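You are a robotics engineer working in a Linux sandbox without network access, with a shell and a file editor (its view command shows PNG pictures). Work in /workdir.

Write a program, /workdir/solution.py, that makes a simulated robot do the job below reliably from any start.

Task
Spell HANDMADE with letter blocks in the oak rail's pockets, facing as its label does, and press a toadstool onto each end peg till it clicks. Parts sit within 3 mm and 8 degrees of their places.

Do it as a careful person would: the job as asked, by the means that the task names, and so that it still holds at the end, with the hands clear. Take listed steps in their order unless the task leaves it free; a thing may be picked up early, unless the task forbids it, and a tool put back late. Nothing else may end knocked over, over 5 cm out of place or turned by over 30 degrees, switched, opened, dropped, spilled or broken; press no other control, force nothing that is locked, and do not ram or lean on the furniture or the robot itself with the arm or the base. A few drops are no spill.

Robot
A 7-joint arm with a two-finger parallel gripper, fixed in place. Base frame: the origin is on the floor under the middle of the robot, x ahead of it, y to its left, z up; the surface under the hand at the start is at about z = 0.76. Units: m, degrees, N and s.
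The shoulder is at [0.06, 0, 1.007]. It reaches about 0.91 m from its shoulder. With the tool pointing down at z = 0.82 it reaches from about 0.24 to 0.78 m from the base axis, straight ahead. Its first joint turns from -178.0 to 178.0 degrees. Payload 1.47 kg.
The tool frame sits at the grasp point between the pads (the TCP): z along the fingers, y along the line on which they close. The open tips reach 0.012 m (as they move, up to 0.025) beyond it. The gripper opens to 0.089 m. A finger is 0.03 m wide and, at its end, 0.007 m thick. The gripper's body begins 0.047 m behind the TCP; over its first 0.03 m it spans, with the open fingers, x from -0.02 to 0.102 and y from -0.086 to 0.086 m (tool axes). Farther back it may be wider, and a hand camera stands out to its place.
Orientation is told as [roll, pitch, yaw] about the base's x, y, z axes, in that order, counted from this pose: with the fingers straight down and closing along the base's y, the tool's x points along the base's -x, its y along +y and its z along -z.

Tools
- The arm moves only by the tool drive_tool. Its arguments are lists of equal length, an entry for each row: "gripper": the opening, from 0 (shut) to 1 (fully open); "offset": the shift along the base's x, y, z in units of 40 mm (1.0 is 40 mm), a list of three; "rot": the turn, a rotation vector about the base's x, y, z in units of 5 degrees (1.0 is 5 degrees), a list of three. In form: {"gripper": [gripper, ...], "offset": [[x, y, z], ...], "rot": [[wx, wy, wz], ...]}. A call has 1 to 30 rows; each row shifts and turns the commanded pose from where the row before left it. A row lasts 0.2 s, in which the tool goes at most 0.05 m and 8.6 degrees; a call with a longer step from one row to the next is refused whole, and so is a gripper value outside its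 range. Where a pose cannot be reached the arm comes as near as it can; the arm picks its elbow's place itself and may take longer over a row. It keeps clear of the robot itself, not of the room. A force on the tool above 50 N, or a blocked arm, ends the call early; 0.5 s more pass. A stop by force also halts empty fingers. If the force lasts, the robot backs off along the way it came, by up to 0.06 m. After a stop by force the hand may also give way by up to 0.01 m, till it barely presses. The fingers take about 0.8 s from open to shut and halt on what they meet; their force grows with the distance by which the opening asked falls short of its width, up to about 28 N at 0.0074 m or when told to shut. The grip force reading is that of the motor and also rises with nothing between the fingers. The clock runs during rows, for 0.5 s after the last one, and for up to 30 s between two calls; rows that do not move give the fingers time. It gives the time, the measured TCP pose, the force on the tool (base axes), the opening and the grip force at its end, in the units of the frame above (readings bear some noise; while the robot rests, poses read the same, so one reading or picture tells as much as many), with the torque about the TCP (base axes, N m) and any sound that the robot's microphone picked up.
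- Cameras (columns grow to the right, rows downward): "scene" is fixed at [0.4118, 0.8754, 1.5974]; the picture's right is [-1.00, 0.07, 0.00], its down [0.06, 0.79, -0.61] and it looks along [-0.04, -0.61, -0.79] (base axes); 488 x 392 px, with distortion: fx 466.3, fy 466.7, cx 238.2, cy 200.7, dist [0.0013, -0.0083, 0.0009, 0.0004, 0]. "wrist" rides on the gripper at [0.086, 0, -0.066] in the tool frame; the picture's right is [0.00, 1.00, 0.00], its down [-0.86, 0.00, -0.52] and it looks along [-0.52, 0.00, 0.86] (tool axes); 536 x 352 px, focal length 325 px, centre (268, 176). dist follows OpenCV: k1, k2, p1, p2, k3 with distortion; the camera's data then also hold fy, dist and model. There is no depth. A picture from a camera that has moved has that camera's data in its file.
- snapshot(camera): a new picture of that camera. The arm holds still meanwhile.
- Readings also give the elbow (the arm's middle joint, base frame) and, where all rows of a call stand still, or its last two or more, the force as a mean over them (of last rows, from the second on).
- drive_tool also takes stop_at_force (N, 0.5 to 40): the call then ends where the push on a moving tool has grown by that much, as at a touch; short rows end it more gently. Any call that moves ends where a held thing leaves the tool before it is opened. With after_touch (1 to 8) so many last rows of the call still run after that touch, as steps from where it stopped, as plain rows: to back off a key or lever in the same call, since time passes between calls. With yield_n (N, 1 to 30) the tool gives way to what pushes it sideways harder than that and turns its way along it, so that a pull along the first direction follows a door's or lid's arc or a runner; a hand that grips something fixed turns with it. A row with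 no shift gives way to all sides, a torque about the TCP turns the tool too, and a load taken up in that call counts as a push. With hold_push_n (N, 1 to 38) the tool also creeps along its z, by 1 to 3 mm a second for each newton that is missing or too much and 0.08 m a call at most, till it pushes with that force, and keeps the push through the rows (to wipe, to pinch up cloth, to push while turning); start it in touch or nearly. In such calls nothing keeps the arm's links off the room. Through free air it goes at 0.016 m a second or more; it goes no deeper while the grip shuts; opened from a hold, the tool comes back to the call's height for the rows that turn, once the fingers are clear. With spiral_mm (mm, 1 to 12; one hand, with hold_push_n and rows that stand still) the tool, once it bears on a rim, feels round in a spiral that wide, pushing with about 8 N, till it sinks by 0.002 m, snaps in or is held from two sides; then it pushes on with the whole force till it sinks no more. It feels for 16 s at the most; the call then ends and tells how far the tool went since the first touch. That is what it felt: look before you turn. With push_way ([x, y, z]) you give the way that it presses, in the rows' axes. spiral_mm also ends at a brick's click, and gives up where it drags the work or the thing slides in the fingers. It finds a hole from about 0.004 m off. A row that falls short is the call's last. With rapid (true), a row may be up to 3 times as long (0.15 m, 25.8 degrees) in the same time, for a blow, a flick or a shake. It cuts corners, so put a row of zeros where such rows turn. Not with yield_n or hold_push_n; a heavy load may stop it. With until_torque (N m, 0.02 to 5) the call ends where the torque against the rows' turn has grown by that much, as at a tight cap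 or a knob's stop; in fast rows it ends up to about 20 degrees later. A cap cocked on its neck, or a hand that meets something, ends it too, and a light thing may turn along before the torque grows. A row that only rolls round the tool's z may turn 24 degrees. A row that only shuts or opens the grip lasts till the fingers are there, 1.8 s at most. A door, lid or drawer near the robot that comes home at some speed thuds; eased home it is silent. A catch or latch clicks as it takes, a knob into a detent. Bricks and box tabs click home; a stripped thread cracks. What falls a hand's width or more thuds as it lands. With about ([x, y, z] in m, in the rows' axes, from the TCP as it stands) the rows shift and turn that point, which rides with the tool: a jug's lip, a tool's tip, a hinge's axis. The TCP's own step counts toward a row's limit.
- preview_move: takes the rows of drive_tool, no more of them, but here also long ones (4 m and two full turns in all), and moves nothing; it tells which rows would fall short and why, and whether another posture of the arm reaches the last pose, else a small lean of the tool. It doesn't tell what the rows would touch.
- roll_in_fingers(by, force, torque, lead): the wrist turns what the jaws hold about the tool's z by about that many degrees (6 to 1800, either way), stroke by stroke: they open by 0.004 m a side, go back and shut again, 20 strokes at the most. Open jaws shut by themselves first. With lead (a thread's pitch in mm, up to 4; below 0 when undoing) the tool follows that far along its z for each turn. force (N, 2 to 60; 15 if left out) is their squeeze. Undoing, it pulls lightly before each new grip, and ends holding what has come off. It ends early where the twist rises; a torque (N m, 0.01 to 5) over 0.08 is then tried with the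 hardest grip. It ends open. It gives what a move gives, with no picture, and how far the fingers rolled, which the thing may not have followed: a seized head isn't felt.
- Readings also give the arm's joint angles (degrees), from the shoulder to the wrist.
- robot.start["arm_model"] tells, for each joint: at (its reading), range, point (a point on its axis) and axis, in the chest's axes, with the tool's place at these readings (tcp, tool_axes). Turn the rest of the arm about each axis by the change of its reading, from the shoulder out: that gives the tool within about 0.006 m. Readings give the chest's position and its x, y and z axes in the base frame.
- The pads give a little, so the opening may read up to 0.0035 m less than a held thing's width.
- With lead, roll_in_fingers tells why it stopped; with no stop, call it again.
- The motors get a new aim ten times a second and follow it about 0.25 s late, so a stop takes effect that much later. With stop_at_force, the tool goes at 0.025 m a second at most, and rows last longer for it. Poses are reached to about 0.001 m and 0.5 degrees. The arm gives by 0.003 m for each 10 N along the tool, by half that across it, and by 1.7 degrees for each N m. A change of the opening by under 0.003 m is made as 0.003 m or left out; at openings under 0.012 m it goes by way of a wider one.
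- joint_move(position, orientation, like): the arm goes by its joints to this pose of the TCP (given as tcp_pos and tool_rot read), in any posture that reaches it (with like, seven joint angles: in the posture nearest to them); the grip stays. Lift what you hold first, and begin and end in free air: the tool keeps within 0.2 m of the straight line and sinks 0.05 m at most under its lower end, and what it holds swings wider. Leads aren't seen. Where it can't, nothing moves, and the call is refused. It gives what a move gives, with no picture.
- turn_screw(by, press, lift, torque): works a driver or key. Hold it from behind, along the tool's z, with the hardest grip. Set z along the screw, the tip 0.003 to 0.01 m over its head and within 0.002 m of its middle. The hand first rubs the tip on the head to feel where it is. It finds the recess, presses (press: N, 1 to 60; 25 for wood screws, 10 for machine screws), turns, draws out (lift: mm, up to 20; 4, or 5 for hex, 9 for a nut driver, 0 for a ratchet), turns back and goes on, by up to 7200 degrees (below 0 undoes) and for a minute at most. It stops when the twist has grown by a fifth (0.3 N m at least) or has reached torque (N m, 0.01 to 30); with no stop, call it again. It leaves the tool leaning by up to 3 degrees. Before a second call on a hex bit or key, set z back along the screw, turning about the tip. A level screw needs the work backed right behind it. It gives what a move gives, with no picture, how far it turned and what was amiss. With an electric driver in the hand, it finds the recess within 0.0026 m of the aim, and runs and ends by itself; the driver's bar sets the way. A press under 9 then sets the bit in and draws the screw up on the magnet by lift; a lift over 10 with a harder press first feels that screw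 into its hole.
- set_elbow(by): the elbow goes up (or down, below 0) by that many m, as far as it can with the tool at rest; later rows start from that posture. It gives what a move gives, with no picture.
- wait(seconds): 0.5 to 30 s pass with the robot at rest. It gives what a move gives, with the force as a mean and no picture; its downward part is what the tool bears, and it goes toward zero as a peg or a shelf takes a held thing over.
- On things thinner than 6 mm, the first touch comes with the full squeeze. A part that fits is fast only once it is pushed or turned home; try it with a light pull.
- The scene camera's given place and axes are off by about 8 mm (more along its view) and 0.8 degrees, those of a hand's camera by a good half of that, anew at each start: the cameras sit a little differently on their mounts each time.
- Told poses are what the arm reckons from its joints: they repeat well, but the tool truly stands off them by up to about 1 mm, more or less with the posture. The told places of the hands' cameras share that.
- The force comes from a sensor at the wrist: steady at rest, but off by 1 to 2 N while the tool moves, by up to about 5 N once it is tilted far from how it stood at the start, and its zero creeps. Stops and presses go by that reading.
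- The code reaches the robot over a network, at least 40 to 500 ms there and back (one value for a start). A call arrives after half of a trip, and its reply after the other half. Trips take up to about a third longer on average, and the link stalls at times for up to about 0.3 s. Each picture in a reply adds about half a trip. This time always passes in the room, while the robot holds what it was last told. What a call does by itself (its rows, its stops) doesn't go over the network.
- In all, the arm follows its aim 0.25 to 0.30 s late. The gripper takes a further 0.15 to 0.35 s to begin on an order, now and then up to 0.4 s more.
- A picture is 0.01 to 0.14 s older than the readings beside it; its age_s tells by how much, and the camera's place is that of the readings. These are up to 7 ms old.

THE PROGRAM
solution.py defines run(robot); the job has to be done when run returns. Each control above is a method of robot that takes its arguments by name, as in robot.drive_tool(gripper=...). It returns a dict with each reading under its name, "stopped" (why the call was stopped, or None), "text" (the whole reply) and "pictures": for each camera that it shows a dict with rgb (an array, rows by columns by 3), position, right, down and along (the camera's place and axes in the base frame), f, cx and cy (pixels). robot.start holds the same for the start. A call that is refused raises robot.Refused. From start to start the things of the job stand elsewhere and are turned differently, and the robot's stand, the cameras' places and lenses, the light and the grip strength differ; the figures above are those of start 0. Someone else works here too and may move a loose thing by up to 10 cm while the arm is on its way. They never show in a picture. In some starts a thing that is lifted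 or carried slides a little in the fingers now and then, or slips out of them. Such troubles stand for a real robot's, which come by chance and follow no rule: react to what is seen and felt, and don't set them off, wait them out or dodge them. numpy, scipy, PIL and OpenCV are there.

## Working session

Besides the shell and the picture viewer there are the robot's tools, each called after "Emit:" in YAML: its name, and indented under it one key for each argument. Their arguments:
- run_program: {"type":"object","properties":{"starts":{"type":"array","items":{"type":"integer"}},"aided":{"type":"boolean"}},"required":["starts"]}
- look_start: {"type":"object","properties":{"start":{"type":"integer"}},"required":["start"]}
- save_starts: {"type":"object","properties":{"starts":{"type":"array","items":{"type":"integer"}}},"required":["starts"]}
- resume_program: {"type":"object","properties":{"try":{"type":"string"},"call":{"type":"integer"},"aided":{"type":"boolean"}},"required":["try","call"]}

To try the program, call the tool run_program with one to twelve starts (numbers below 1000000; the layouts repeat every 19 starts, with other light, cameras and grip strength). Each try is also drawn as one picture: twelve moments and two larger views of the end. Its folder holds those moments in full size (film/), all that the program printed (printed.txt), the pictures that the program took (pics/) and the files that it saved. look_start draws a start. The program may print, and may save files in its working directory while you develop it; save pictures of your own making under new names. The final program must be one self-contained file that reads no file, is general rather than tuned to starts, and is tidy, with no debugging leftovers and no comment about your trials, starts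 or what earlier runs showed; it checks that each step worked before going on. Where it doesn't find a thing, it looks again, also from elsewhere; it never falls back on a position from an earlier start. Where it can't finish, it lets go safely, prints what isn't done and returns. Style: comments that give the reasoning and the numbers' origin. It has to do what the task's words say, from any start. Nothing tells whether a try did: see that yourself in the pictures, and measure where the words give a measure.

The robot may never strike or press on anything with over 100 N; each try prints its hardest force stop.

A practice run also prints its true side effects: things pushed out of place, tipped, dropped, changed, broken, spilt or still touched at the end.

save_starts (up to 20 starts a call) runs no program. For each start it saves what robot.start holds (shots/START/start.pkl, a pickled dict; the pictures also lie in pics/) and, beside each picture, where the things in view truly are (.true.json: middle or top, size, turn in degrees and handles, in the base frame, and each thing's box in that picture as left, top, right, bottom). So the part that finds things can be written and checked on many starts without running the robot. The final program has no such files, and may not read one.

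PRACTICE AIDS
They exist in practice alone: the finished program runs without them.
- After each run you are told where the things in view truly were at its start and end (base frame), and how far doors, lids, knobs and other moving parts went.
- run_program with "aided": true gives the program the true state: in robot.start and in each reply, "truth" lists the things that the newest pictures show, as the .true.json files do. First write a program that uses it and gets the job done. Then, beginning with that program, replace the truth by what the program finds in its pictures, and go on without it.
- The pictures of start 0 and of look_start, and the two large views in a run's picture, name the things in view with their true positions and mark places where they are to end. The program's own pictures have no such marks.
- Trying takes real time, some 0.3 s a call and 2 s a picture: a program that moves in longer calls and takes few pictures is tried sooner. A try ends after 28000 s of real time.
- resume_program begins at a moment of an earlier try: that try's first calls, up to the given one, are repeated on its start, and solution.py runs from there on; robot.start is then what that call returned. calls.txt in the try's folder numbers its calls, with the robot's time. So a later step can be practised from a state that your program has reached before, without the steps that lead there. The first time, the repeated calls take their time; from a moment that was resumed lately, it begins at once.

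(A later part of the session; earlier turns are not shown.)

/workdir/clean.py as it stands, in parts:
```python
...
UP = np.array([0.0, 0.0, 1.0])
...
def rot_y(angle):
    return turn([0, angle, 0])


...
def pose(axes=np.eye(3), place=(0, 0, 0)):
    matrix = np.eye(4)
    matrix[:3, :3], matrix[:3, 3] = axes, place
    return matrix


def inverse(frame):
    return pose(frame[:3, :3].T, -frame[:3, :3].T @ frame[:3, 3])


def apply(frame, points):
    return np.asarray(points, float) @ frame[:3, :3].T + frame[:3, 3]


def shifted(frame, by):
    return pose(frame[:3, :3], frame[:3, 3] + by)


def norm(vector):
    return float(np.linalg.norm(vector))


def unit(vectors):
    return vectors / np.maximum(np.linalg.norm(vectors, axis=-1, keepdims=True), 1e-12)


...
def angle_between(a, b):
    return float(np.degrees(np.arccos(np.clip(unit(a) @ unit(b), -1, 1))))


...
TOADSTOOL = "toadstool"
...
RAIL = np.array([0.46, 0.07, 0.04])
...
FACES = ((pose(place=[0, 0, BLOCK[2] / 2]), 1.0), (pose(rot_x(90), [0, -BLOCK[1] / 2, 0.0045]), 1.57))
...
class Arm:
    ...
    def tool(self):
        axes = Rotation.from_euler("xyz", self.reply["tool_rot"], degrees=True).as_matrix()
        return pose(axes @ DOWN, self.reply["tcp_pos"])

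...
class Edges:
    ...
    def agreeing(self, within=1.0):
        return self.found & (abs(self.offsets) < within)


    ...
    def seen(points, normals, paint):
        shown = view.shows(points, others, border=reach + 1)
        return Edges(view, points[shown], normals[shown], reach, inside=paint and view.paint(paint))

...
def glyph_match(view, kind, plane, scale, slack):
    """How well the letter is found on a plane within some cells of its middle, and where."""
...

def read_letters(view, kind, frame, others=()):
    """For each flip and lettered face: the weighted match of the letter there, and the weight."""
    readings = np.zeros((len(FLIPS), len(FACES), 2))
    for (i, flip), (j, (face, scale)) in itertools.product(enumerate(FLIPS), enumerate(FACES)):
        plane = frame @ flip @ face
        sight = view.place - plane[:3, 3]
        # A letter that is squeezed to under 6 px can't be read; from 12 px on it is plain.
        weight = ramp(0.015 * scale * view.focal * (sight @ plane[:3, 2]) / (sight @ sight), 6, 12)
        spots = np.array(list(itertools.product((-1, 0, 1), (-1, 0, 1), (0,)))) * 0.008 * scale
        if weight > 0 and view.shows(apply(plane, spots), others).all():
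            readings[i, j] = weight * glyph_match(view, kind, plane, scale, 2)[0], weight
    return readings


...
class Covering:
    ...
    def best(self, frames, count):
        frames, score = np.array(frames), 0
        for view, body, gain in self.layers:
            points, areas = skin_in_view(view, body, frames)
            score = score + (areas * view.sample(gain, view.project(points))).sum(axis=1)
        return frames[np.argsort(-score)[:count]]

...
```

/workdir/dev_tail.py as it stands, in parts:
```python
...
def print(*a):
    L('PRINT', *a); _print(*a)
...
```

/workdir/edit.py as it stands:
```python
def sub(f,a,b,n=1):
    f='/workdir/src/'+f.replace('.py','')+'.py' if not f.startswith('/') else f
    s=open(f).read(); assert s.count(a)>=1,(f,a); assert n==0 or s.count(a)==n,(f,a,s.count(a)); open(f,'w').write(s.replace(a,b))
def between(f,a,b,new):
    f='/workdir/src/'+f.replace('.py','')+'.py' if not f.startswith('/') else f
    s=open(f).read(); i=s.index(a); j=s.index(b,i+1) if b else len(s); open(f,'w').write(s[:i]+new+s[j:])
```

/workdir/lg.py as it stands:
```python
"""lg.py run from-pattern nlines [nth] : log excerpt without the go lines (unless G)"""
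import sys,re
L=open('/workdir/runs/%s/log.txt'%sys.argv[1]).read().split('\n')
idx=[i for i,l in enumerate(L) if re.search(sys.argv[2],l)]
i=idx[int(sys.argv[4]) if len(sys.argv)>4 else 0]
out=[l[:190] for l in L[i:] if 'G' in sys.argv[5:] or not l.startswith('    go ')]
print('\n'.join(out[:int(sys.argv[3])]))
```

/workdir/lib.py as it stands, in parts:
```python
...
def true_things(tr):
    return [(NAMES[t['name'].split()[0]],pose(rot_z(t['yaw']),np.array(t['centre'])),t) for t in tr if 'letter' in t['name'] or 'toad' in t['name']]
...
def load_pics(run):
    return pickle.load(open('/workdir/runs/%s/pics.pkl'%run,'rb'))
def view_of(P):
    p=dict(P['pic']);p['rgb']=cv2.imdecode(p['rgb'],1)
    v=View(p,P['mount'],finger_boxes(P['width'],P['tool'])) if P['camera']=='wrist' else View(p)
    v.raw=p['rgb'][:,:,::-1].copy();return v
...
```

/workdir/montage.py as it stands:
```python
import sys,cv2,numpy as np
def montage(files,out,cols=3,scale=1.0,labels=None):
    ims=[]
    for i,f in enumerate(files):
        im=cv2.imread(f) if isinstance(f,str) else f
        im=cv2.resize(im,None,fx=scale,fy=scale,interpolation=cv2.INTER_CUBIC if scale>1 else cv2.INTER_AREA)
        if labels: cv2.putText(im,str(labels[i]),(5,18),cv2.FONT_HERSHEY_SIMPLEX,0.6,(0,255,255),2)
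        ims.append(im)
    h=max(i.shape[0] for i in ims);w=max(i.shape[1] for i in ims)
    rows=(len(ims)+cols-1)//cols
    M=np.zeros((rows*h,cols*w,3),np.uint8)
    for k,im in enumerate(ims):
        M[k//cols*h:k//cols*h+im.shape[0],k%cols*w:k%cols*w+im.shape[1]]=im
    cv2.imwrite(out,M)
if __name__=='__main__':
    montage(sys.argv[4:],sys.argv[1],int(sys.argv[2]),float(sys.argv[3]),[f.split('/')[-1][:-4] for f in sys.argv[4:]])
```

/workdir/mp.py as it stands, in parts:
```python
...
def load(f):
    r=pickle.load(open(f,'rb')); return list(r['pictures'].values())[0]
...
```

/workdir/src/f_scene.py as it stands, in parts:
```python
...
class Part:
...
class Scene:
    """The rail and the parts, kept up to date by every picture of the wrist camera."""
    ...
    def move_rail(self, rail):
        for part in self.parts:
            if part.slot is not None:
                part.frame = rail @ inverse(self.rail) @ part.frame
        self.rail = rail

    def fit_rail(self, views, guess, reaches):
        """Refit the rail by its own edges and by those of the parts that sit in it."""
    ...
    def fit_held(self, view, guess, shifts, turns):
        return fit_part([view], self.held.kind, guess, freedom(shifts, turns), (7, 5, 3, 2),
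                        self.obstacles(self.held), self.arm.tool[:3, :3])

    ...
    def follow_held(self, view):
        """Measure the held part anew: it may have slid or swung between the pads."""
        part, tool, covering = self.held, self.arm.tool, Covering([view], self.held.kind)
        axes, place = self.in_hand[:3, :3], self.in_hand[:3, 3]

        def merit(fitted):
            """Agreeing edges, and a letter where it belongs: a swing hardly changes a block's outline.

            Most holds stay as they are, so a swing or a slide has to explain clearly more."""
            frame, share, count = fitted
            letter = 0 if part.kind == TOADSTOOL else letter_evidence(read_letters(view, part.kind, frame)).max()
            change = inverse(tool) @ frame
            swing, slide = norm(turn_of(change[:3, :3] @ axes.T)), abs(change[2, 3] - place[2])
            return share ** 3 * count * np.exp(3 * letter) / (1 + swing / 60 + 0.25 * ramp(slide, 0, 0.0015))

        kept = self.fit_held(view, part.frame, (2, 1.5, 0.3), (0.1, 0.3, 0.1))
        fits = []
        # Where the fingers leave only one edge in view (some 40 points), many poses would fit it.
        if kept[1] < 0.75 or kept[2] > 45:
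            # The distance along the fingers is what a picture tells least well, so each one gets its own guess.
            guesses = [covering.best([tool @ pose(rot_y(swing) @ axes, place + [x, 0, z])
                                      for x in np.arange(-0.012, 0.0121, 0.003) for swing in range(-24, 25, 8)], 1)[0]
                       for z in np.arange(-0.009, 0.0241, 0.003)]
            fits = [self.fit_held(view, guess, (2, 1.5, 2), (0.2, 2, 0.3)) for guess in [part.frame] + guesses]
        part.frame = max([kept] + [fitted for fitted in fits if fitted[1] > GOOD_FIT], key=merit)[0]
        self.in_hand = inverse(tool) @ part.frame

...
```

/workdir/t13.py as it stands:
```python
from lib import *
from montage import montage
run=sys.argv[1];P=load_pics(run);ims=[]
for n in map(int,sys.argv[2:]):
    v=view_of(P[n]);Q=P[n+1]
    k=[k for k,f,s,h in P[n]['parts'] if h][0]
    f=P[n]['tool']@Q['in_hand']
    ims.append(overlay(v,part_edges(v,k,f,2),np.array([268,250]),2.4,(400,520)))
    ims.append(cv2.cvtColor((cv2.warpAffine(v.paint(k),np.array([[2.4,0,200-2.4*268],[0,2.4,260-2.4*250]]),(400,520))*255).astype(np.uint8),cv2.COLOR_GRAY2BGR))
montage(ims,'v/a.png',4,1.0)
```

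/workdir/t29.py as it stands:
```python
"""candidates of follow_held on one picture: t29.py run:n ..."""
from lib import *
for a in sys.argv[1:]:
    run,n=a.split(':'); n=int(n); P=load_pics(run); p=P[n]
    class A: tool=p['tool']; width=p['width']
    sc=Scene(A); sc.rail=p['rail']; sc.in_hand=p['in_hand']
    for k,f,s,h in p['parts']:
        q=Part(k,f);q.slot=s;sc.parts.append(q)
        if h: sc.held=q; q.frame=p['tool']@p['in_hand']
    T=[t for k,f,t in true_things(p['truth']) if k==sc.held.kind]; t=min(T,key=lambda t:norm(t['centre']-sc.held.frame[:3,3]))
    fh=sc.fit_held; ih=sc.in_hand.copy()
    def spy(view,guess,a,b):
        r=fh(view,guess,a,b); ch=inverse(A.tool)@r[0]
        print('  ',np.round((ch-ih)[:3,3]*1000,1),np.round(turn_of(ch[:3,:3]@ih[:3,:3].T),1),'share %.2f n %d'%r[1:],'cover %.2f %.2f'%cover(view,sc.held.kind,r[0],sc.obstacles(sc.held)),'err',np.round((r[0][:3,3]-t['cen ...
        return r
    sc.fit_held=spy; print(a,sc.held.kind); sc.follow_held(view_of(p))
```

```bash
cd /workdir && python3 t29.py 018_start5:32 018_start9:50; python3 lg.py 018_start5 'PIC 31' 22 0 G;  python3 lg.py 018_start9 'PIC 49' 32 0 G; python3 t13.py 018_start5 31 32 33 && cp v/a.png v/b.png; python3 t13.py 018_start9 49 50 51
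```

```text
018_start5:32 N
   [ 1.1 -2.5 -0.3] [0.  0.8 0. ] share 0.43 n 56 cover 0.93 0.70 err [ 1.2 -1.5  7.5] tilt 11/14
   [ 2.  -2.5 -2.2] [0.3 4.2 0. ] share 0.50 n 59 cover 0.94 0.63 err [ 1.8 -2.5  9.2] tilt 10/14
   [13.4 -0.9 -7.4] [  0.1 -21.7   0.3] share 0.51 n 67 cover 1.00 0.58 err [  8.4 -12.5  13. ] tilt 29/14
   [14.7 -0.8 -8.8] [  0.1 -23.1   0.3] share 0.50 n 69 cover 1.00 0.60 err [  9.2 -13.8  14.3] tilt 31/14
   [12.6 -0.9 -6.6] [ -0.  -21.2   0.3] share 0.48 n 62 cover 1.00 0.59 err [  7.9 -11.9  12.3] tilt 29/14
   [ 6.  -1.6  0.3] [ -0.2 -13.3   0.1] share 0.53 n 62 cover 1.00 0.65 err [ 4.  -5.5  6.3] tilt 22/14
   [ 8.6 -1.9  4.8] [  0.  -25.1   0.2] share 0.48 n 57 cover 1.00 0.80 err [ 6.3 -6.3  1.7] tilt 33/14
   [ 5.9 -2.5  8. ] [ -0.  -22.9   0.4] share 0.55 n 68 cover 0.95 0.75 err [ 4.9 -3.4 -1.1] tilt 30/14
   [ 3.6 -2.  10.6] [  0.3 -20.9   0.3] share 0.61 n 60 cover 1.00 0.76 err [ 3.1 -1.7 -3.6] tilt 29/14
   [ 1.3 -2.1 13.4] [  0.2 -18.9   0.2] share 0.69 n 62 cover 0.95 0.77 err [ 1.6  0.5 -6.1] tilt 27/14
   [ 0.1 -2.  14.9] [  0.2 -18.    0.2] share 0.67 n 58 cover 1.00 0.78 err [ 0.8  1.6 -7.4] tilt 26/14
   [-2.7 -2.4 18.1] [ -0.  -15.3  -0.1] share 0.64 n 57 cover 0.90 0.83 err [ -0.8   4.4 -10.2] tilt 23/14
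   [ 5.7 -1.8 18. ] [  0.  -25.4   0.4] share 0.54 n 52 cover 1.00 0.90 err [  4.7  -1.9 -11.1] tilt 33/14
   [-14.8  -1.9  24. ] [-0.  38.3 -0. ] share 0.56 n 50 cover 0.94 0.84 err [ -9.4  13.7 -14.9] tilt 33/14
018_start9:50 toadstool
   [ 2.1 -1.9  0.3] [0. 0. 0.] share 0.27 n 44 cover 1.00 0.77 err [-17.6  -1.2   0.7] tilt 80/78
   [-0.2 -2.   1.9] [-0.1  0.5 -0.2] share 0.30 n 48 cover 1.00 0.79 err [-20.4  -1.    0.7] tilt 80/78
   [ 16.8  -0.  -10.8] [ 0.3 10.9  0.5] share 0.40 n 83 cover 1.00 0.73 err [ 0.7 -3.5  1.3] tilt 91/78
   [13.  -0.3 -8.4] [-0.3  6.3 -0.7] share 0.40 n 74 cover 1.00 0.75 err [-3.7 -3.2  1.5] tilt 86/78
   [ 8.4  0.1 -6.1] [-0.2 10.4 -0.4] share 0.22 n 45 cover 1.00 0.78 err [-8.8 -3.5  2.3] tilt 90/78
   [ 5.9  0.9 -4.8] [ 0.2 15.8  0.3] share 0.22 n 48 cover 1.00 0.51 err [-11.6  -4.2   2.6] tilt 96/78
   [ 3.8 -2.1 -0.9] [-0.   5.7 -0.1] share 0.34 n 57 cover 1.00 0.76 err [-15.5  -1.1   0.7] tilt 85/78
   [-1.2 -2.1  2.7] [-0.1  0.1 -0.1] share 0.30 n 48 cover 1.00 0.79 err [-21.7  -0.9   0.6] tilt 80/78
   [-2.1 -0.5  2.5] [ 0.2 19.4  0.3] share 0.26 n 49 cover 1.00 0.31 err [-22.3  -2.4   1.3] tilt 99/78
   [-7.6 -1.8  9.5] [  0.1 -26.8   0.4] share 0.34 n 53 cover 0.99 0.80 err [-30.8  -0.9  -1.2] tilt 53/78
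   [-7.8 -1.8  9.6] [  0.1 -27.    0.3] share 0.34 n 54 cover 0.99 0.81 err [-31.   -0.9  -1.2] tilt 53/78
   [-14.3  -2.5  21.2] [-0.1 17.2 -0.1] share 0.22 n 37 cover 1.00 0.45 err [-43.    0.1  -6.8] tilt 97/78
   [-14.3  -1.   20.4] [-0.1  3.1 -0.1] share 0.12 n 17 cover 1.00 0.61 err [-42.6  -1.4  -6.2] tilt 83/78
   [-8.2  1.4 23.8] [-0.1 25.7 -0.1] share 0.15 n 27 cover 1.00 0.36 err [-39.7  -3.9 -12.6] tilt 106/78
  PIC 31 wrist
    held N slid [ 0.2  1.4 -0.2] [ 0.3 -0.3 -0.3] share 0.87 err [0.4 1.4 0.3] yaw 170/170 tilt 0/0
    go t=162.4 n=8  tcp [-31.4 605.2 910.4] F [-0.3, 0.5, -0.2] w 0.0221 J [ 46 -28 -55] held [-370.6  -90.7   86.6][   0.5   -0.2 -145.3] 
 INSERT
    go t=168.7 n=28  tcp [242.3 453.5 910.9] F [0.0, 0.7, -0.1] w 0.0221 J [ 17   2 112] held [-64.9  -3.2  87. ][ 9.4  6.  -0.6] 
  PIC 32 wrist
    held N slid [ 1.3 -2.1 13.4] [  0.2 -18.9   0.2] share 0.69 err [ 1.6  0.5 -6.1] yaw -42/-44 tilt 27/14
    railfit [-0.2  0.4 -0.9][0.  0.  0.3] share 0.96 n 105 worth 70
    go t=172.4 n=11 {'stop_at_force': 3.5} tcp [230.8 460.2 869.3] F [-0.2, 0.0, -0.1] w 0.0221 J [ 19 -26 140] held [-65.8  -2.9  35.5][ 9.5  6.1 -0.7] 
  PIC 33 wrist
    held N slid [-0.6 -0.6 -8.1] [-0.4 14.3  0.5] share 0.92 err [1.  0.9 2.3] yaw -47/-47 tilt 12/13
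    railfit [-0.  -0.1  0.3][0. 0. 0.] share 0.95 n 85 worth 91
    go t=175.3 n=8  tcp [237.5 452.7 860.4] F [-0.4, 0.2, -0.2] w 0.0221 J [ 20  -9 121] held [-65.2  -3.3  32.4][ 9.6  6.  -0.2] 
    go t=177.6 n=10 {'stop_at_force': 3.5} tcp [237.6 453.1 854.5] F [0.1, 0.3, 0.8] w 0.0221 J [ 19 -10 122] held [-65.3  -2.9  26.5][ 9.6  6.  -0.7] stopped in row 9: the force on the tool
    go t=181.3 n=15  tcp [241.1 459.1 853.9] F [0.1, 1.9, 3.6] w 0.0221 J [ 19 -12 122] held [-64.2  -0.8  25.8][-0.   0.1 -0.2] 
    go t=183.6 n=10 {'stop_at_force': 6} tcp [240.8 460.3 843.2] F [1.9, 1.3, 1.8] w 0.0221 J [ 19 -13 123] held [-65.2  -0.2  15.1][-0.  -0.1 -0.2] stopped in row 9: the force on the tool c
 RELEASE
    go t=184.9 n=1  tcp [239.5 459.9 843. ] F [-0.1, 0.2, 0.2] w 0.0347 J [ 19 -13 123]  
    go t=186.8 n=6  tcp [236.3 464.2 907.4] F [-0.1, 0.3, -0.2] w 0.0347 J [ 20 -10 121]  
  PIC 34 wrist
    railfit [0.1 0.2 0.7][ 0.   0.  -0.1] share 0.92 n 109 worth 130
   FIT release N [-66.1   0.4  13. ][-0.   0.   0.4] moved [0.2 0.3 0. ] share 0.93 n 82 err [1.4 1.1 1.1] yaw -44/-43 tilt 0/0
  PIC 49 wrist
    held toadstool slid [2.4 0.8 0.2] [0.  0.1 0. ] share 0.08 err [  2.2  -3.7 -18.5] yaw -160/109 tilt 180/151
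    go t=276.9 n=10  tcp [ 67.2 670.3 909.3] F [0.4, 1.0, 0.5] w 0.0363 J [ -4 -62 119] held [-340.1   45.6  101.4][-96.5 151.9   0.1] 
 SET_DOWN
    go t=280.6 n=15  tcp [ 83.1 620.6 910.1] F [0.9, 2.1, 0.9] w 0.0363 J [30 17 75] held [-306.6    6.5  100.8][ 36.2 -72.2  27.8] 
  PIC 50 wrist
    held toadstool slid [ 2.1 -1.9  0.3] [0. 0. 0.] share 0.27 err [-17.6  -1.2   0.7] yaw -46/115 tilt 80/78
    railfit [ 0.   0.  -0.4][0. 0. 0.] share 0.00 n 0 worth 0
    go t=287.2 n=25 {'stop_at_force': 3.5} tcp [ 81.7 619.3 796.7] F [0.6, 2.2, 1.3] w 0.0363 J [28 16 69] held [-306.8    7.1  -14.1][ 36.7 -72.4  27.8] 
  PIC 51 wrist
    held toadstool slid [-0.2 -0.2  0.1] [ 0. -0.  0.] share 0.28 err [-17.1  -1.2   1.3] yaw -47/116 tilt 80/78
    railfit [ 0.   0.  -0.4][0. 0. 0.] share 0.00 n 0 worth 0
    go t=289.8 n=18 {'stop_at_force': 3.5} tcp [ 81.3 619.4 789.6] F [0.7, 2.3, 2.1] w 0.0363 J [28 16 69] held [-307.5    7.   -21.2][ 36.6 -72.3  27.8] stopped in row 6: the force on the t
 RELEASE
    go t=291.1 n=1  tcp [ 81.3 619.3 789.6] F [0.8, 2.2, 1.5] w 0.0488 J [28 16 69]  
    go t=293.0 n=6  tcp [119.2 617.8 842.7] F [0.5, 2.3, 1.1] w 0.0488 J [27 16 69]  
  PIC 52 wrist
    railfit [-0.3 -0.7 -0.4][0.  0.  0.4] share 0.96 n 27 worth 24
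   FIT release toadstool [-302.    11.9  -22.1][ 33.5 -82.1  20.7] moved [ 6.4  0.6 -0.2] share 0.45 n 63 err [-12.2  -3.4   1.3] yaw -88/115 tilt 88/72
PRINT toadstool: it doesn't stand as it should
 PUT_BACK
FILL 8 toadstool cpu 36
 SEARCH
    go t=298.0 n=20  tcp [  52.2  642.5 1001. ] F [0.4, 1.2, 0.2] w 0.0888 J [ 47 -19 -35]  
  PIC 53 wrist
    NEW toadstool [-299.4   18.4  -17. ][-0.   0.  44.8]
 PICK toadstool [-299.4   18.4  -17. ][-0.   0.  44.8] lean 0->0 w 0.038 0.054 tilt 0->0 goal [-203.     0.    23.5][  0.   0. 120.] 8 cpu 37
    go t=302.2 n=11  tcp [ 87.8 622.7 861. ] F [0.1, 0.7, 0.3] w 0.054 J [ 28 -20  28]  
  PIC 54 wrist
    railfit [ 0.8  0.9 -0.3][0.  0.  0.6] share 0.67 n 24 worth -4
    GONE toadstool None [-299.4   18.4  -17. ][-0.   0.  44.8]
PRINT toadstool: things aren't as they were last seen
```

View /workdir/v/b.png

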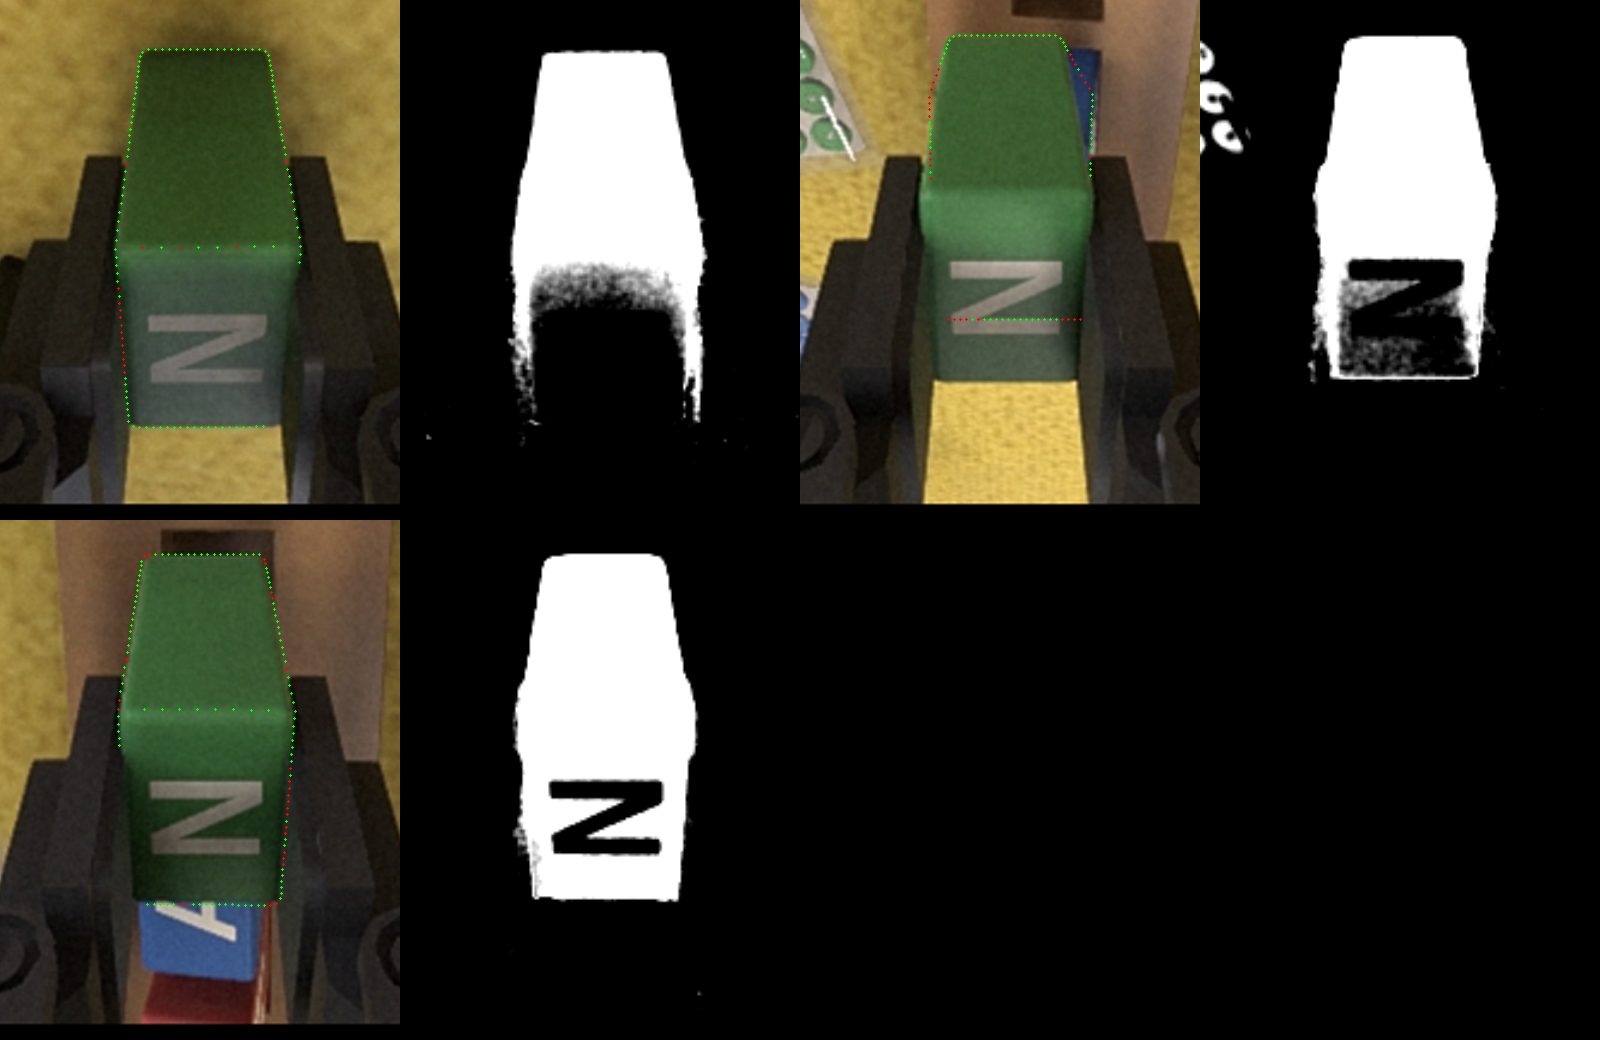

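View /workdir/v/a.png

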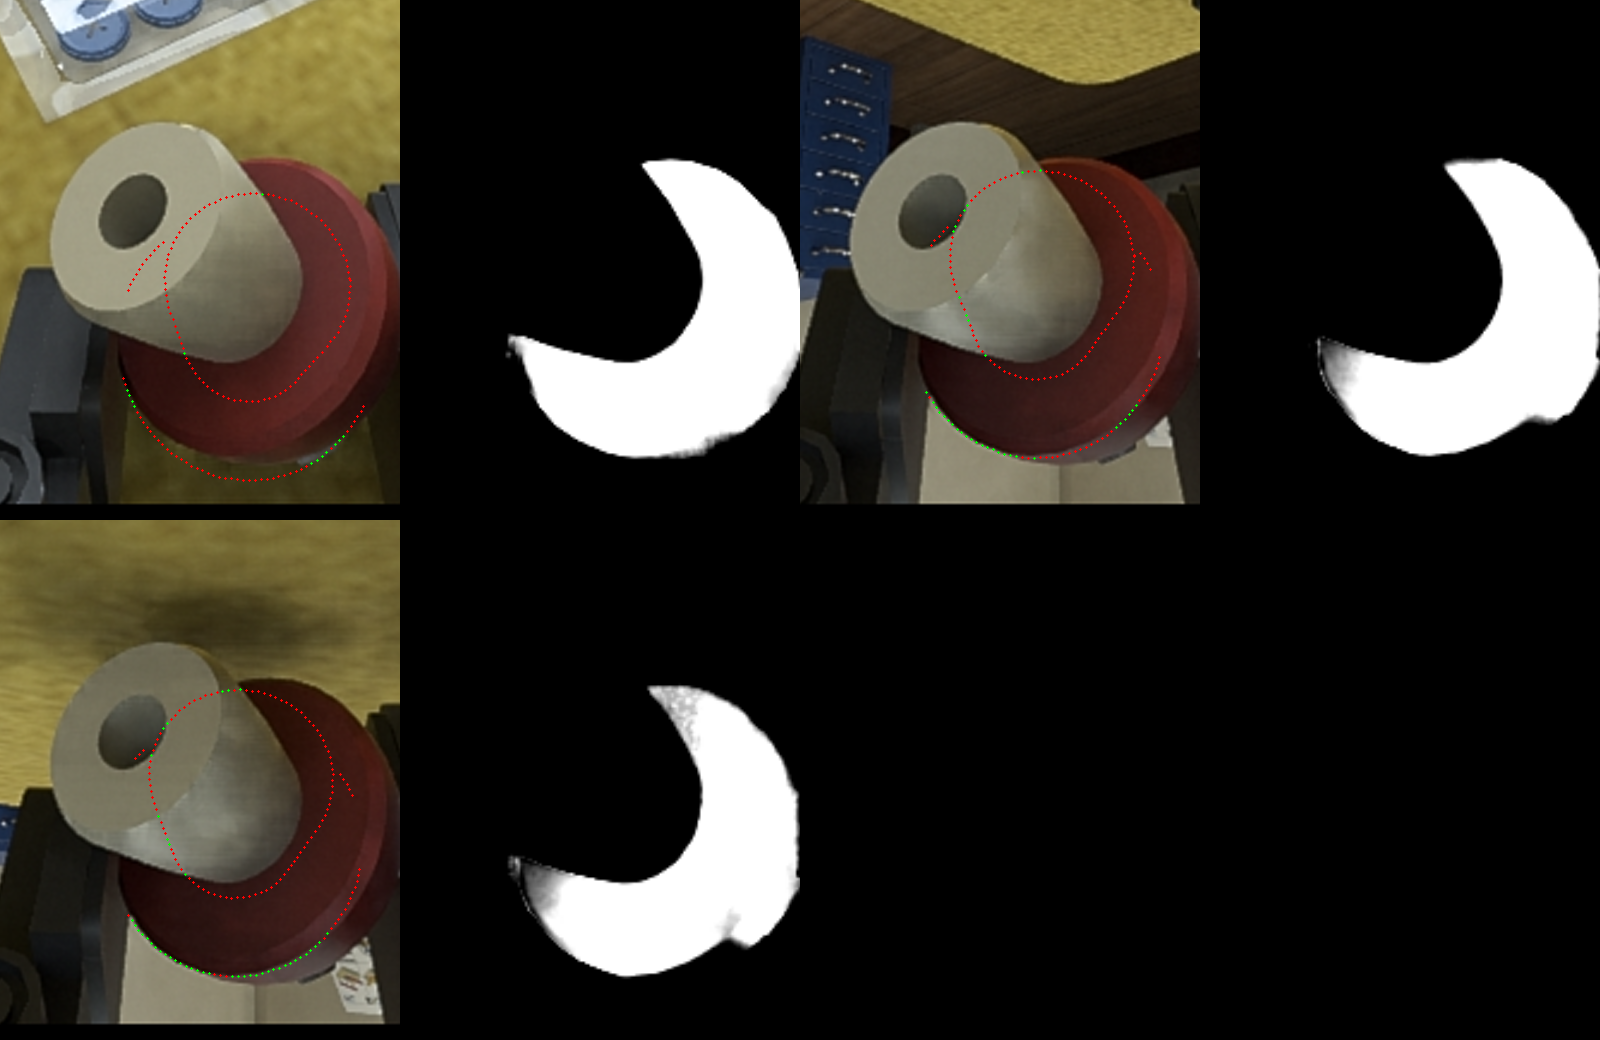

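```bash
cd /workdir && cat > t31.py <<'EOF'
"""follow_held from a disturbed prior, against the undisturbed result"""
from lib import *
import os
from multiprocessing import Pool
def one(run):
    P=load_pics(run);out=[];rng=np.random.default_rng(len(P))
    for n,p in enumerate(P):
        if not any(h for *_,h in p['parts']) or n==0 or not any(h for *_,h in P[n-1]['parts']): continue
        if abs(p['tool'][2,3]-P[n-1]['tool'][2,3])>0.08 and p['tool'][2,3]<0.83: continue
        class A: tool=p['tool']; width=p['width']
        sc=Scene(A); sc.rail=p['rail']; ih=P[n+1]['in_hand']
        sw=rng.uniform(-14,14); d=np.array([rng.uniform(-.005,.005),0,-rng.uniform(0,.012)])
        sc.in_hand=pose(rot_y(sw)@ih[:3,:3],ih[:3,3]+d)
        for k,f,s,h in p['parts']:
            q=Part(k,f);q.slot=s;sc.parts.append(q)
            if h: sc.held=q; q.frame=p['tool']@sc.in_hand
        v=view_of(p); t0=time.time(); sc.follow_held(v)
        T=[t for k,f,t in true_things(p['truth']) if k==sc.held.kind]
        if not T: continue
        t=min(T,key=lambda t:norm(t['centre']-sc.held.frame[:3,3]))
        e=(sc.held.frame[:3,3]-t['centre'])*1000
        out.append((run,n,sc.held.kind,norm(e[:2]),e[2],angle_between(sc.held.frame[:3,2],UP)-t['tilt'],time.time()-t0))
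    return out
runs=[r for r in sorted(os.listdir('runs')) if r.startswith(tuple(sys.argv[1:]))]
with Pool(2) as pool: R=sum(pool.map(one,runs),[])
for name,S in (('blocks',[r for r in R if r[2]!=TOADSTOOL]),('toad',[r for r in R if r[2]==TOADSTOOL])):
    a=np.array([r[3:] for r in S]);bad=[r for r in S if r[3]>4 or abs(r[4])>3 or abs(r[5])>3]
    print(name,len(S),'bad',len(bad),np.percentile(a,[1,5,50,95,99],axis=0).T)
    for r in bad[:14]: print(r[:3],np.round(r[3:],2))
EOF
python3 t31.py 014
cat > /tmp/e4.py <<'EOF'
from edit import *
sub('e_parts','''def read_letters(''','''def on_letter(view, kind, frame):
    """A block's pose shifted along a lettered face, by up to 12 mm, till the letter is where it is seen."""
    for face, scale in FACES if kind != TOADSTOOL else ():
        plane = frame @ face
        if unit(view.place - plane[:3, 3]) @ plane[:3, 2] > 0.3:
            match, shift = glyph_match(view, kind, plane, scale, 16)
            if match > 0.65:
                yield shifted(frame, plane[:3, :2] @ shift)


def read_letters(''')
between('f_scene','        kept = self.fit_held(view, part.frame','        part.frame = max([kept]','''        def guess(slide):
            swung = [tool @ pose(rot_y(swing) @ axes, place + [0, 0, slide]) for swing in range(-24, 25, 4)]
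            lettered = [frame for start in swung for frame in on_letter(view, part.kind, start)]
            across = (shifted(start, x * tool[:3, 0]) for start in swung[::2] for x in np.arange(-4, 5) * 0.003)
            return covering.best(lettered or list(across), 1)[0]

        kept, fits = self.fit_held(view, part.frame, (2, 1.5, 0.3), (0.1, 0.3, 0.1)), []
        # Where the fingers leave only one edge in view (some 40 points), many poses would fit it.
        if kept[1] < 0.75 or kept[2] > 45:
            # The distance along the fingers is what a picture tells least well, so each one gets its own guess.
            starts = [part.frame, *map(guess, np.arange(-0.009, 0.0241, 0.003))]
            fits = [self.fit_held(view, start, (2, 1.5, 2), (0.2, 2, 0.3)) for start in starts]
''')
EOF
python3 /tmp/e4.py; python3 t31.py 014; python3 t19.py 014 015 017 018
```

```text
blocks 205 bad 13 [[ 0.21  0.51  1.53  3.84  5.76]
 [-4.42 -1.72  0.37  1.42  3.97]
 [-2.39 -1.38  0.16  1.33  6.45]
 [ 0.17  0.18  0.22  0.26  0.26]]
('014_start19', 17, 'H') [ 4.66 -4.43  0.15  0.2 ]
('014_start19', 31, 'D') [ 5.14 -4.12 -0.39  0.21]
('014_start20', 48, 'A') [ 4.1  -4.65 -0.19  0.25]
('014_start20', 50, 'A') [ 3.51 -3.34  5.23  0.26]
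('014_start24', 33, 'D') [5.78 4.03 4.36 0.21]
('014_start25', 36, 'D') [ 4.18 -1.18  0.89  0.2 ]
('014_start25', 41, 'M') [ 4.01 -1.36  0.58  0.22]
('014_start38', 45, 'D') [ 7.82 14.67  0.93  0.23]
('014_start44', 37, 'M') [13.91 -6.34  4.29  0.23]
('014_start56', 35, 'M') [ 2.92 -1.67  9.31  0.23]
('014_start75', 26, 'N') [ 2.33 -2.13  6.5   0.19]
('014_start75', 31, 'D') [3.91 7.92 2.93 0.18]
('014_start94', 16, 'H') [ 5.1  -0.54 13.1   0.17]
toad 52 bad 6 [[ 0.58  0.92  1.64  4.21  5.38]
 [-0.7  -0.25  0.55  6.92  9.08]
 [-0.52 -0.47  0.28  3.69  7.2 ]
 [ 0.2   0.21  0.26  0.3   0.33]]
('014_start37', 60, 'toadstool') [5.56 9.43 2.36 0.26]
('014_start37', 61, 'toadstool') [5.2  8.08 1.51 0.28]
('014_start38', 59, 'toadstool') [3.6  2.79 6.01 0.28]
('014_start63', 67, 'toadstool') [2.78 5.96 8.44 0.22]
('014_start75', 59, 'toadstool') [4.3  8.74 1.9  0.23]
('014_start94', 60, 'toadstool') [4.13 2.69 5.32 0.22]
blocks 205 bad 1 [[ 0.22  0.39  1.47  2.37  3.01]
 [-1.59 -0.71  0.39  1.32  1.49]
 [-1.73 -1.11  0.11  0.8   1.25]
 [ 0.17  0.18  0.2   0.35  0.47]]
('014_start19', 17, 'H') [ 4.66 -4.43  0.15  0.2 ]
toad 52 bad 6 [[ 0.58  0.92  1.64  4.21  5.38]
 [-0.7  -0.25  0.55  6.92  9.08]
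 [-0.52 -0.47  0.28  3.69  7.2 ]
 [ 0.19  0.19  0.22  0.36  0.43]]
('014_start37', 60, 'toadstool') [5.56 9.43 2.36 0.49]
('014_start37', 61, 'toadstool') [5.2  8.08 1.51 0.25]
('014_start38', 59, 'toadstool') [3.6  2.79 6.01 0.2 ]
('014_start63', 67, 'toadstool') [2.78 5.96 8.44 0.21]
('014_start75', 59, 'toadstool') [4.3  8.74 1.9  0.31]
('014_start94', 60, 'toadstool') [4.13 2.69 5.32 0.31]
559 [[  0.16  -2.61 -30.27   1.  ]
 [  0.28  -1.43  -5.     1.  ]
 [  0.51  -0.66  -1.01   1.  ]
 [  1.47   0.39   0.15   1.  ]
 [  2.73   1.37   0.83   1.  ]
 [  3.28   2.1    1.31   1.  ]
 [ 17.62   3.1   11.38   1.  ]]
('014_start20', 48, 'A') [ 3.26  2.22 -0.92  1.  ]
('014_start25', 36, 'D') [ 3.25 -0.56  0.79  1.  ]
('014_start44', 49, 'D') [ 2.19  1.87 -0.41  1.  ]
('015_start12', 80, 'H') [ 2.19 -2.46  1.62  1.  ]
('015_start2', 83, 'A') [ 3.3  -1.35  0.1   1.  ]
('017_start10', 26, 'H') [ 2.43 -0.44  2.12  1.  ]
('017_start12', 33, 'toadstool') [ 1.38  3.1  -4.48  1.  ]
('017_start12', 69, 'toadstool') [5.75 2.5  0.06 1.  ]
('017_start12', 74, 'toadstool') [ 1.63  0.79 -4.03  1.  ]
('017_start12', 91, 'A') [ 3.02 -0.09  2.39  1.  ]
('017_start12', 101, 'toadstool') [ 1.35  1.08 -5.74  1.  ]
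('017_start8', 56, 'A') [2.66 2.59 0.71 1.  ]
('017_start8', 58, 'A') [1.67 2.71 0.58 1.  ]
('018_start1', 24, 'H') [  9.5   -2.12 -16.94   1.  ]
('018_start1', 25, 'H') [  8.78  -1.3  -30.27   1.  ]
('018_start1', 50, 'D') [ 1.49  1.93 -0.69  1.  ]
('018_start1', 63, 'toadstool') [1.16 2.02 0.24 1.  ]
('018_start1', 76, 'F') [ 2.99 -1.25 11.38  1.  ]
('018_start11', 32, 'A') [ 2.74 -2.61 -0.98  1.  ]
('018_start11', 50, 'toadstool') [ 3.65  0.11 -0.75  1.  ]
('018_start5', 33, 'N') [ 1.31  2.33 -0.73  1.  ]
('018_start5', 44, 'D') [ 1.03  1.82 -0.34  1.  ]
('018_start5', 93, 'toadstool') [ 1.96 -1.59 -9.99  1.  ]
('018_start5', 98, 'toadstool') [ 1.14  0.72 -5.72  1.  ]
('018_start5', 136, 'toadstool') [ 0.85  0.73 -2.13  1.  ]
('018_start5', 141, 'toadstool') [ 1.14  1.77 -9.55  1.  ]
('018_start9', 50, 'toadstool') [17.62  0.67  1.84  1.  ]
```

```bash
cd /workdir && cat > t32.py <<'EOF'
"""stats of the rail's crosswise edges, with the true belief and with one slid along the rail"""
from lib import *
import os
from multiprocessing import Pool
def one(run):
    P=load_pics(run);out=[];rng=np.random.default_rng(len(P))
    for n,p in enumerate(P[:-1]):
        if n<14 or p['rail'] is None: continue
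        v=view_of(p); row=[]
        for dx in (0,rng.uniform(.008,.08)*rng.choice([-1,1])):
            class A: tool=p['tool']; width=p['width']
            sc=Scene(A); sc.rail=p['rail']; sc.table=sc.rail[2,3]-.04
            for k,f,s,h in p['parts']:
                q=Part(k,f);q.slot=s;sc.parts.append(q)
                if h: q.frame=p['tool']@P[n+1]['in_hand']
            sc.move_rail(sc.rail@pose(place=[dx,0,0]))
            global fit; keep=[]; f0=fit
            def spy(*a): r=f0(*a); keep.append(r); return r
            fit=spy; r=sc.fit_rail([v],sc.rail,(7,5,3,2)); fit=f0
            rail,E=keep[0]; e=E[0]; ac=abs(e.gradients@rail[:3,0])>abs(e.gradients@rail[:3,1])
            oth=np.concatenate([x.agreeing() for x in E[1:]]+[np.zeros(0,bool)])
            left=(inverse(p['rail'])@rail)[0,3]*1000
            row.append([r.share,r.visible,e.agreeing()[ac].sum(),ac.sum(),oth.sum(),len(oth),left])
        over=any(h for *_,h in p['parts']) and (abs(apply(inverse(p['rail']),p['tool'][:3,3])[:2])<RAIL[:2]/2+0.02).all()
        out.append((run,n,over,np.array(row)))
    return out
runs=[r for r in sorted(os.listdir('runs')) if r.startswith(tuple(sys.argv[1:]))]
with Pool(2) as pool: R=sum(pool.map(one,runs),[])
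pickle.dump(R,open('/tmp/t32.pkl','wb'))
EOF
python3 t32.py 014; python3 - <<'EOF'
import pickle,numpy as np
np.set_printoptions(suppress=True,precision=2,linewidth=200)
R=pickle.load(open('/tmp/t32.pkl','rb'))
for over in (True,False):
  S=[r for r in R if r[2]==over]
  A=np.array([r[3] for r in S]); print('over',over,len(S))
  for k in (0,1):
    a=A[:,k]
    if k: a=a[abs(a[:,6])>4]
    cs=a[:,2]/np.maximum(a[:,3],1); both=(a[:,2]+a[:,4])/np.maximum(a[:,3]+a[:,5],1); n=a[:,3]+a[:,5]
    pc=[0,1,5,25,50,75,95,100]
    print(' shifted' if k else ' true',len(a),'n cross',np.percentile(a[:,3],pc),'n both',np.percentile(n,pc))
    print('    cross share (n>=10)',np.percentile(cs[a[:,3]>=10],pc),(a[:,3]>=10).mean(),' both (n>=15)',np.percentile(both[n>=15],pc),(n>=15).mean())
    for th in (.3,.4,.5): print('    flagged',th,((n>=15)&(both<th)).mean(), 'or cross',(((n>=15)&(both<th))|((a[:,3]>=12)&(cs<th-.1))).mean())
EOF
```

```text
multiprocessing.pool.RemoteTraceback: 
"""
Traceback (most recent call last):
  File "/workdir/t32.py", line 20, in one
    rail,E=keep[0]; e=E[0]; ac=abs(e.gradients@rail[:3,0])>abs(e.gradients@rail[:3,1])
           ~~~~^^^
IndexError: list index out of range
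"""

The above exception was the direct cause of the following exception:

Traceback (most recent call last):
  File "/workdir/t32.py", line 28, in <module>
    with Pool(2) as pool: R=sum(pool.map(one,runs),[])
                                ~~~~~~~~^^^^^^^^^^
IndexError: list index out of range
Traceback (most recent call last):
  File "<stdin>", line 3, in <module>
FileNotFoundError: [Errno 2] No such file or directory: '/tmp/t32.pkl'
```

```bash
cd /workdir && sed -i 's/global fit; keep=\[\]; f0=fit/import lib; keep=[]; f0=lib.fit/; s/fit=spy; r=sc.fit_rail(\[v\],sc.rail,(7,5,3,2)); fit=f0/lib.fit=spy; r=sc.fit_rail([v],sc.rail,(7,5,3,2)); lib.fit=f0/' t32.py && python3 t32.py 014; cat > t33.py <<'EOF'
import pickle,numpy as np
np.set_printoptions(suppress=True,precision=2,linewidth=200)
R=pickle.load(open('/tmp/t32.pkl','rb'))
for over in (True,False):
  S=[r for r in R if r[2]==over]
  A=np.array([r[3] for r in S]); print('over',over,len(S))
  for k in (0,1):
    a=A[:,k]
    if k: a=a[abs(a[:,6])>4]
    cs=a[:,2]/np.maximum(a[:,3],1); both=(a[:,2]+a[:,4])/np.maximum(a[:,3]+a[:,5],1); n=a[:,3]+a[:,5]
    pc=[0,1,5,25,50,75,95,100]
    print(' shifted' if k else ' true',len(a),'n cross',np.percentile(a[:,3],pc),'n both',np.percentile(n,pc))
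    print('    cross share (n>=10)',np.percentile(cs[a[:,3]>=10],pc),(a[:,3]>=10).mean(),' both (n>=15)',np.percentile(both[n>=15],pc),(n>=15).mean())
    for th in (.3,.4,.5): print('    flagged',th,((n>=15)&(both<th)).mean(), 'or cross',(((n>=15)&(both<th))|((a[:,3]>=12)&(cs<th-.1))).mean())
EOF
python3 t33.py
```

```text
over True 256
 true 256 n cross [ 0.    0.    0.75 12.   16.   16.   18.25 74.  ] n both [  4.    6.2  12.   16.   21.   39.  123.5 185. ]
    cross share (n>=10) [0.56 0.8  0.85 1.   1.   1.   1.   1.  ] 0.80078125  both (n>=15) [0.34 0.57 0.7  0.88 0.96 1.   1.   1.  ] 0.9296875
    flagged 0.3 0.0 or cross 0.0
    flagged 0.4 0.00390625 or cross 0.00390625
    flagged 0.5 0.0078125 or cross 0.0078125
 shifted 256 n cross [ 0.  0.  0.  8. 12. 16. 20. 72.] n both [  0.     0.55   8.    16.    27.5   52.   122.25 187.  ]
    cross share (n>=10) [0.   0.   0.   0.08 0.19 0.31 1.   1.  ] 0.59765625  both (n>=15) [0.   0.   0.06 0.19 0.35 0.48 0.77 1.  ] 0.8203125
    flagged 0.3 0.34765625 or cross 0.4765625
    flagged 0.4 0.49609375 or cross 0.6328125
    flagged 0.5 0.625 or cross 0.734375
over False 434
 true 434 n cross [ 0.    0.    0.    0.    9.   16.   24.35 41.  ] n both [  0.    0.    0.    1.   40.  158.  490.1 609. ]
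    cross share (n>=10) [0.   0.14 0.5  0.91 1.   1.   1.   1.  ] 0.4976958525345622  both (n>=15) [0.56 0.67 0.75 0.84 0.88 0.95 1.   1.  ] 0.6129032258064516
    flagged 0.3 0.0 or cross 0.0069124423963133645
    flagged 0.4 0.0 or cross 0.0069124423963133645
    flagged 0.5 0.0 or cross 0.009216589861751152
 shifted 434 n cross [ 0.  0.  0.  0.  8. 16. 24. 44.] n both [  0.    0.    0.    0.   40.5 157.  506.4 628. ]
    cross share (n>=10) [0.   0.   0.   0.09 0.23 0.36 0.75 1.  ] 0.4400921658986175  both (n>=15) [0.04 0.05 0.11 0.31 0.46 0.6  0.82 1.  ] 0.6036866359447005
    flagged 0.3 0.14285714285714285 or cross 0.2695852534562212
    flagged 0.4 0.2350230414746544 or cross 0.3709677419354839
    flagged 0.5 0.34101382488479265 or cross 0.45852534562211983
```

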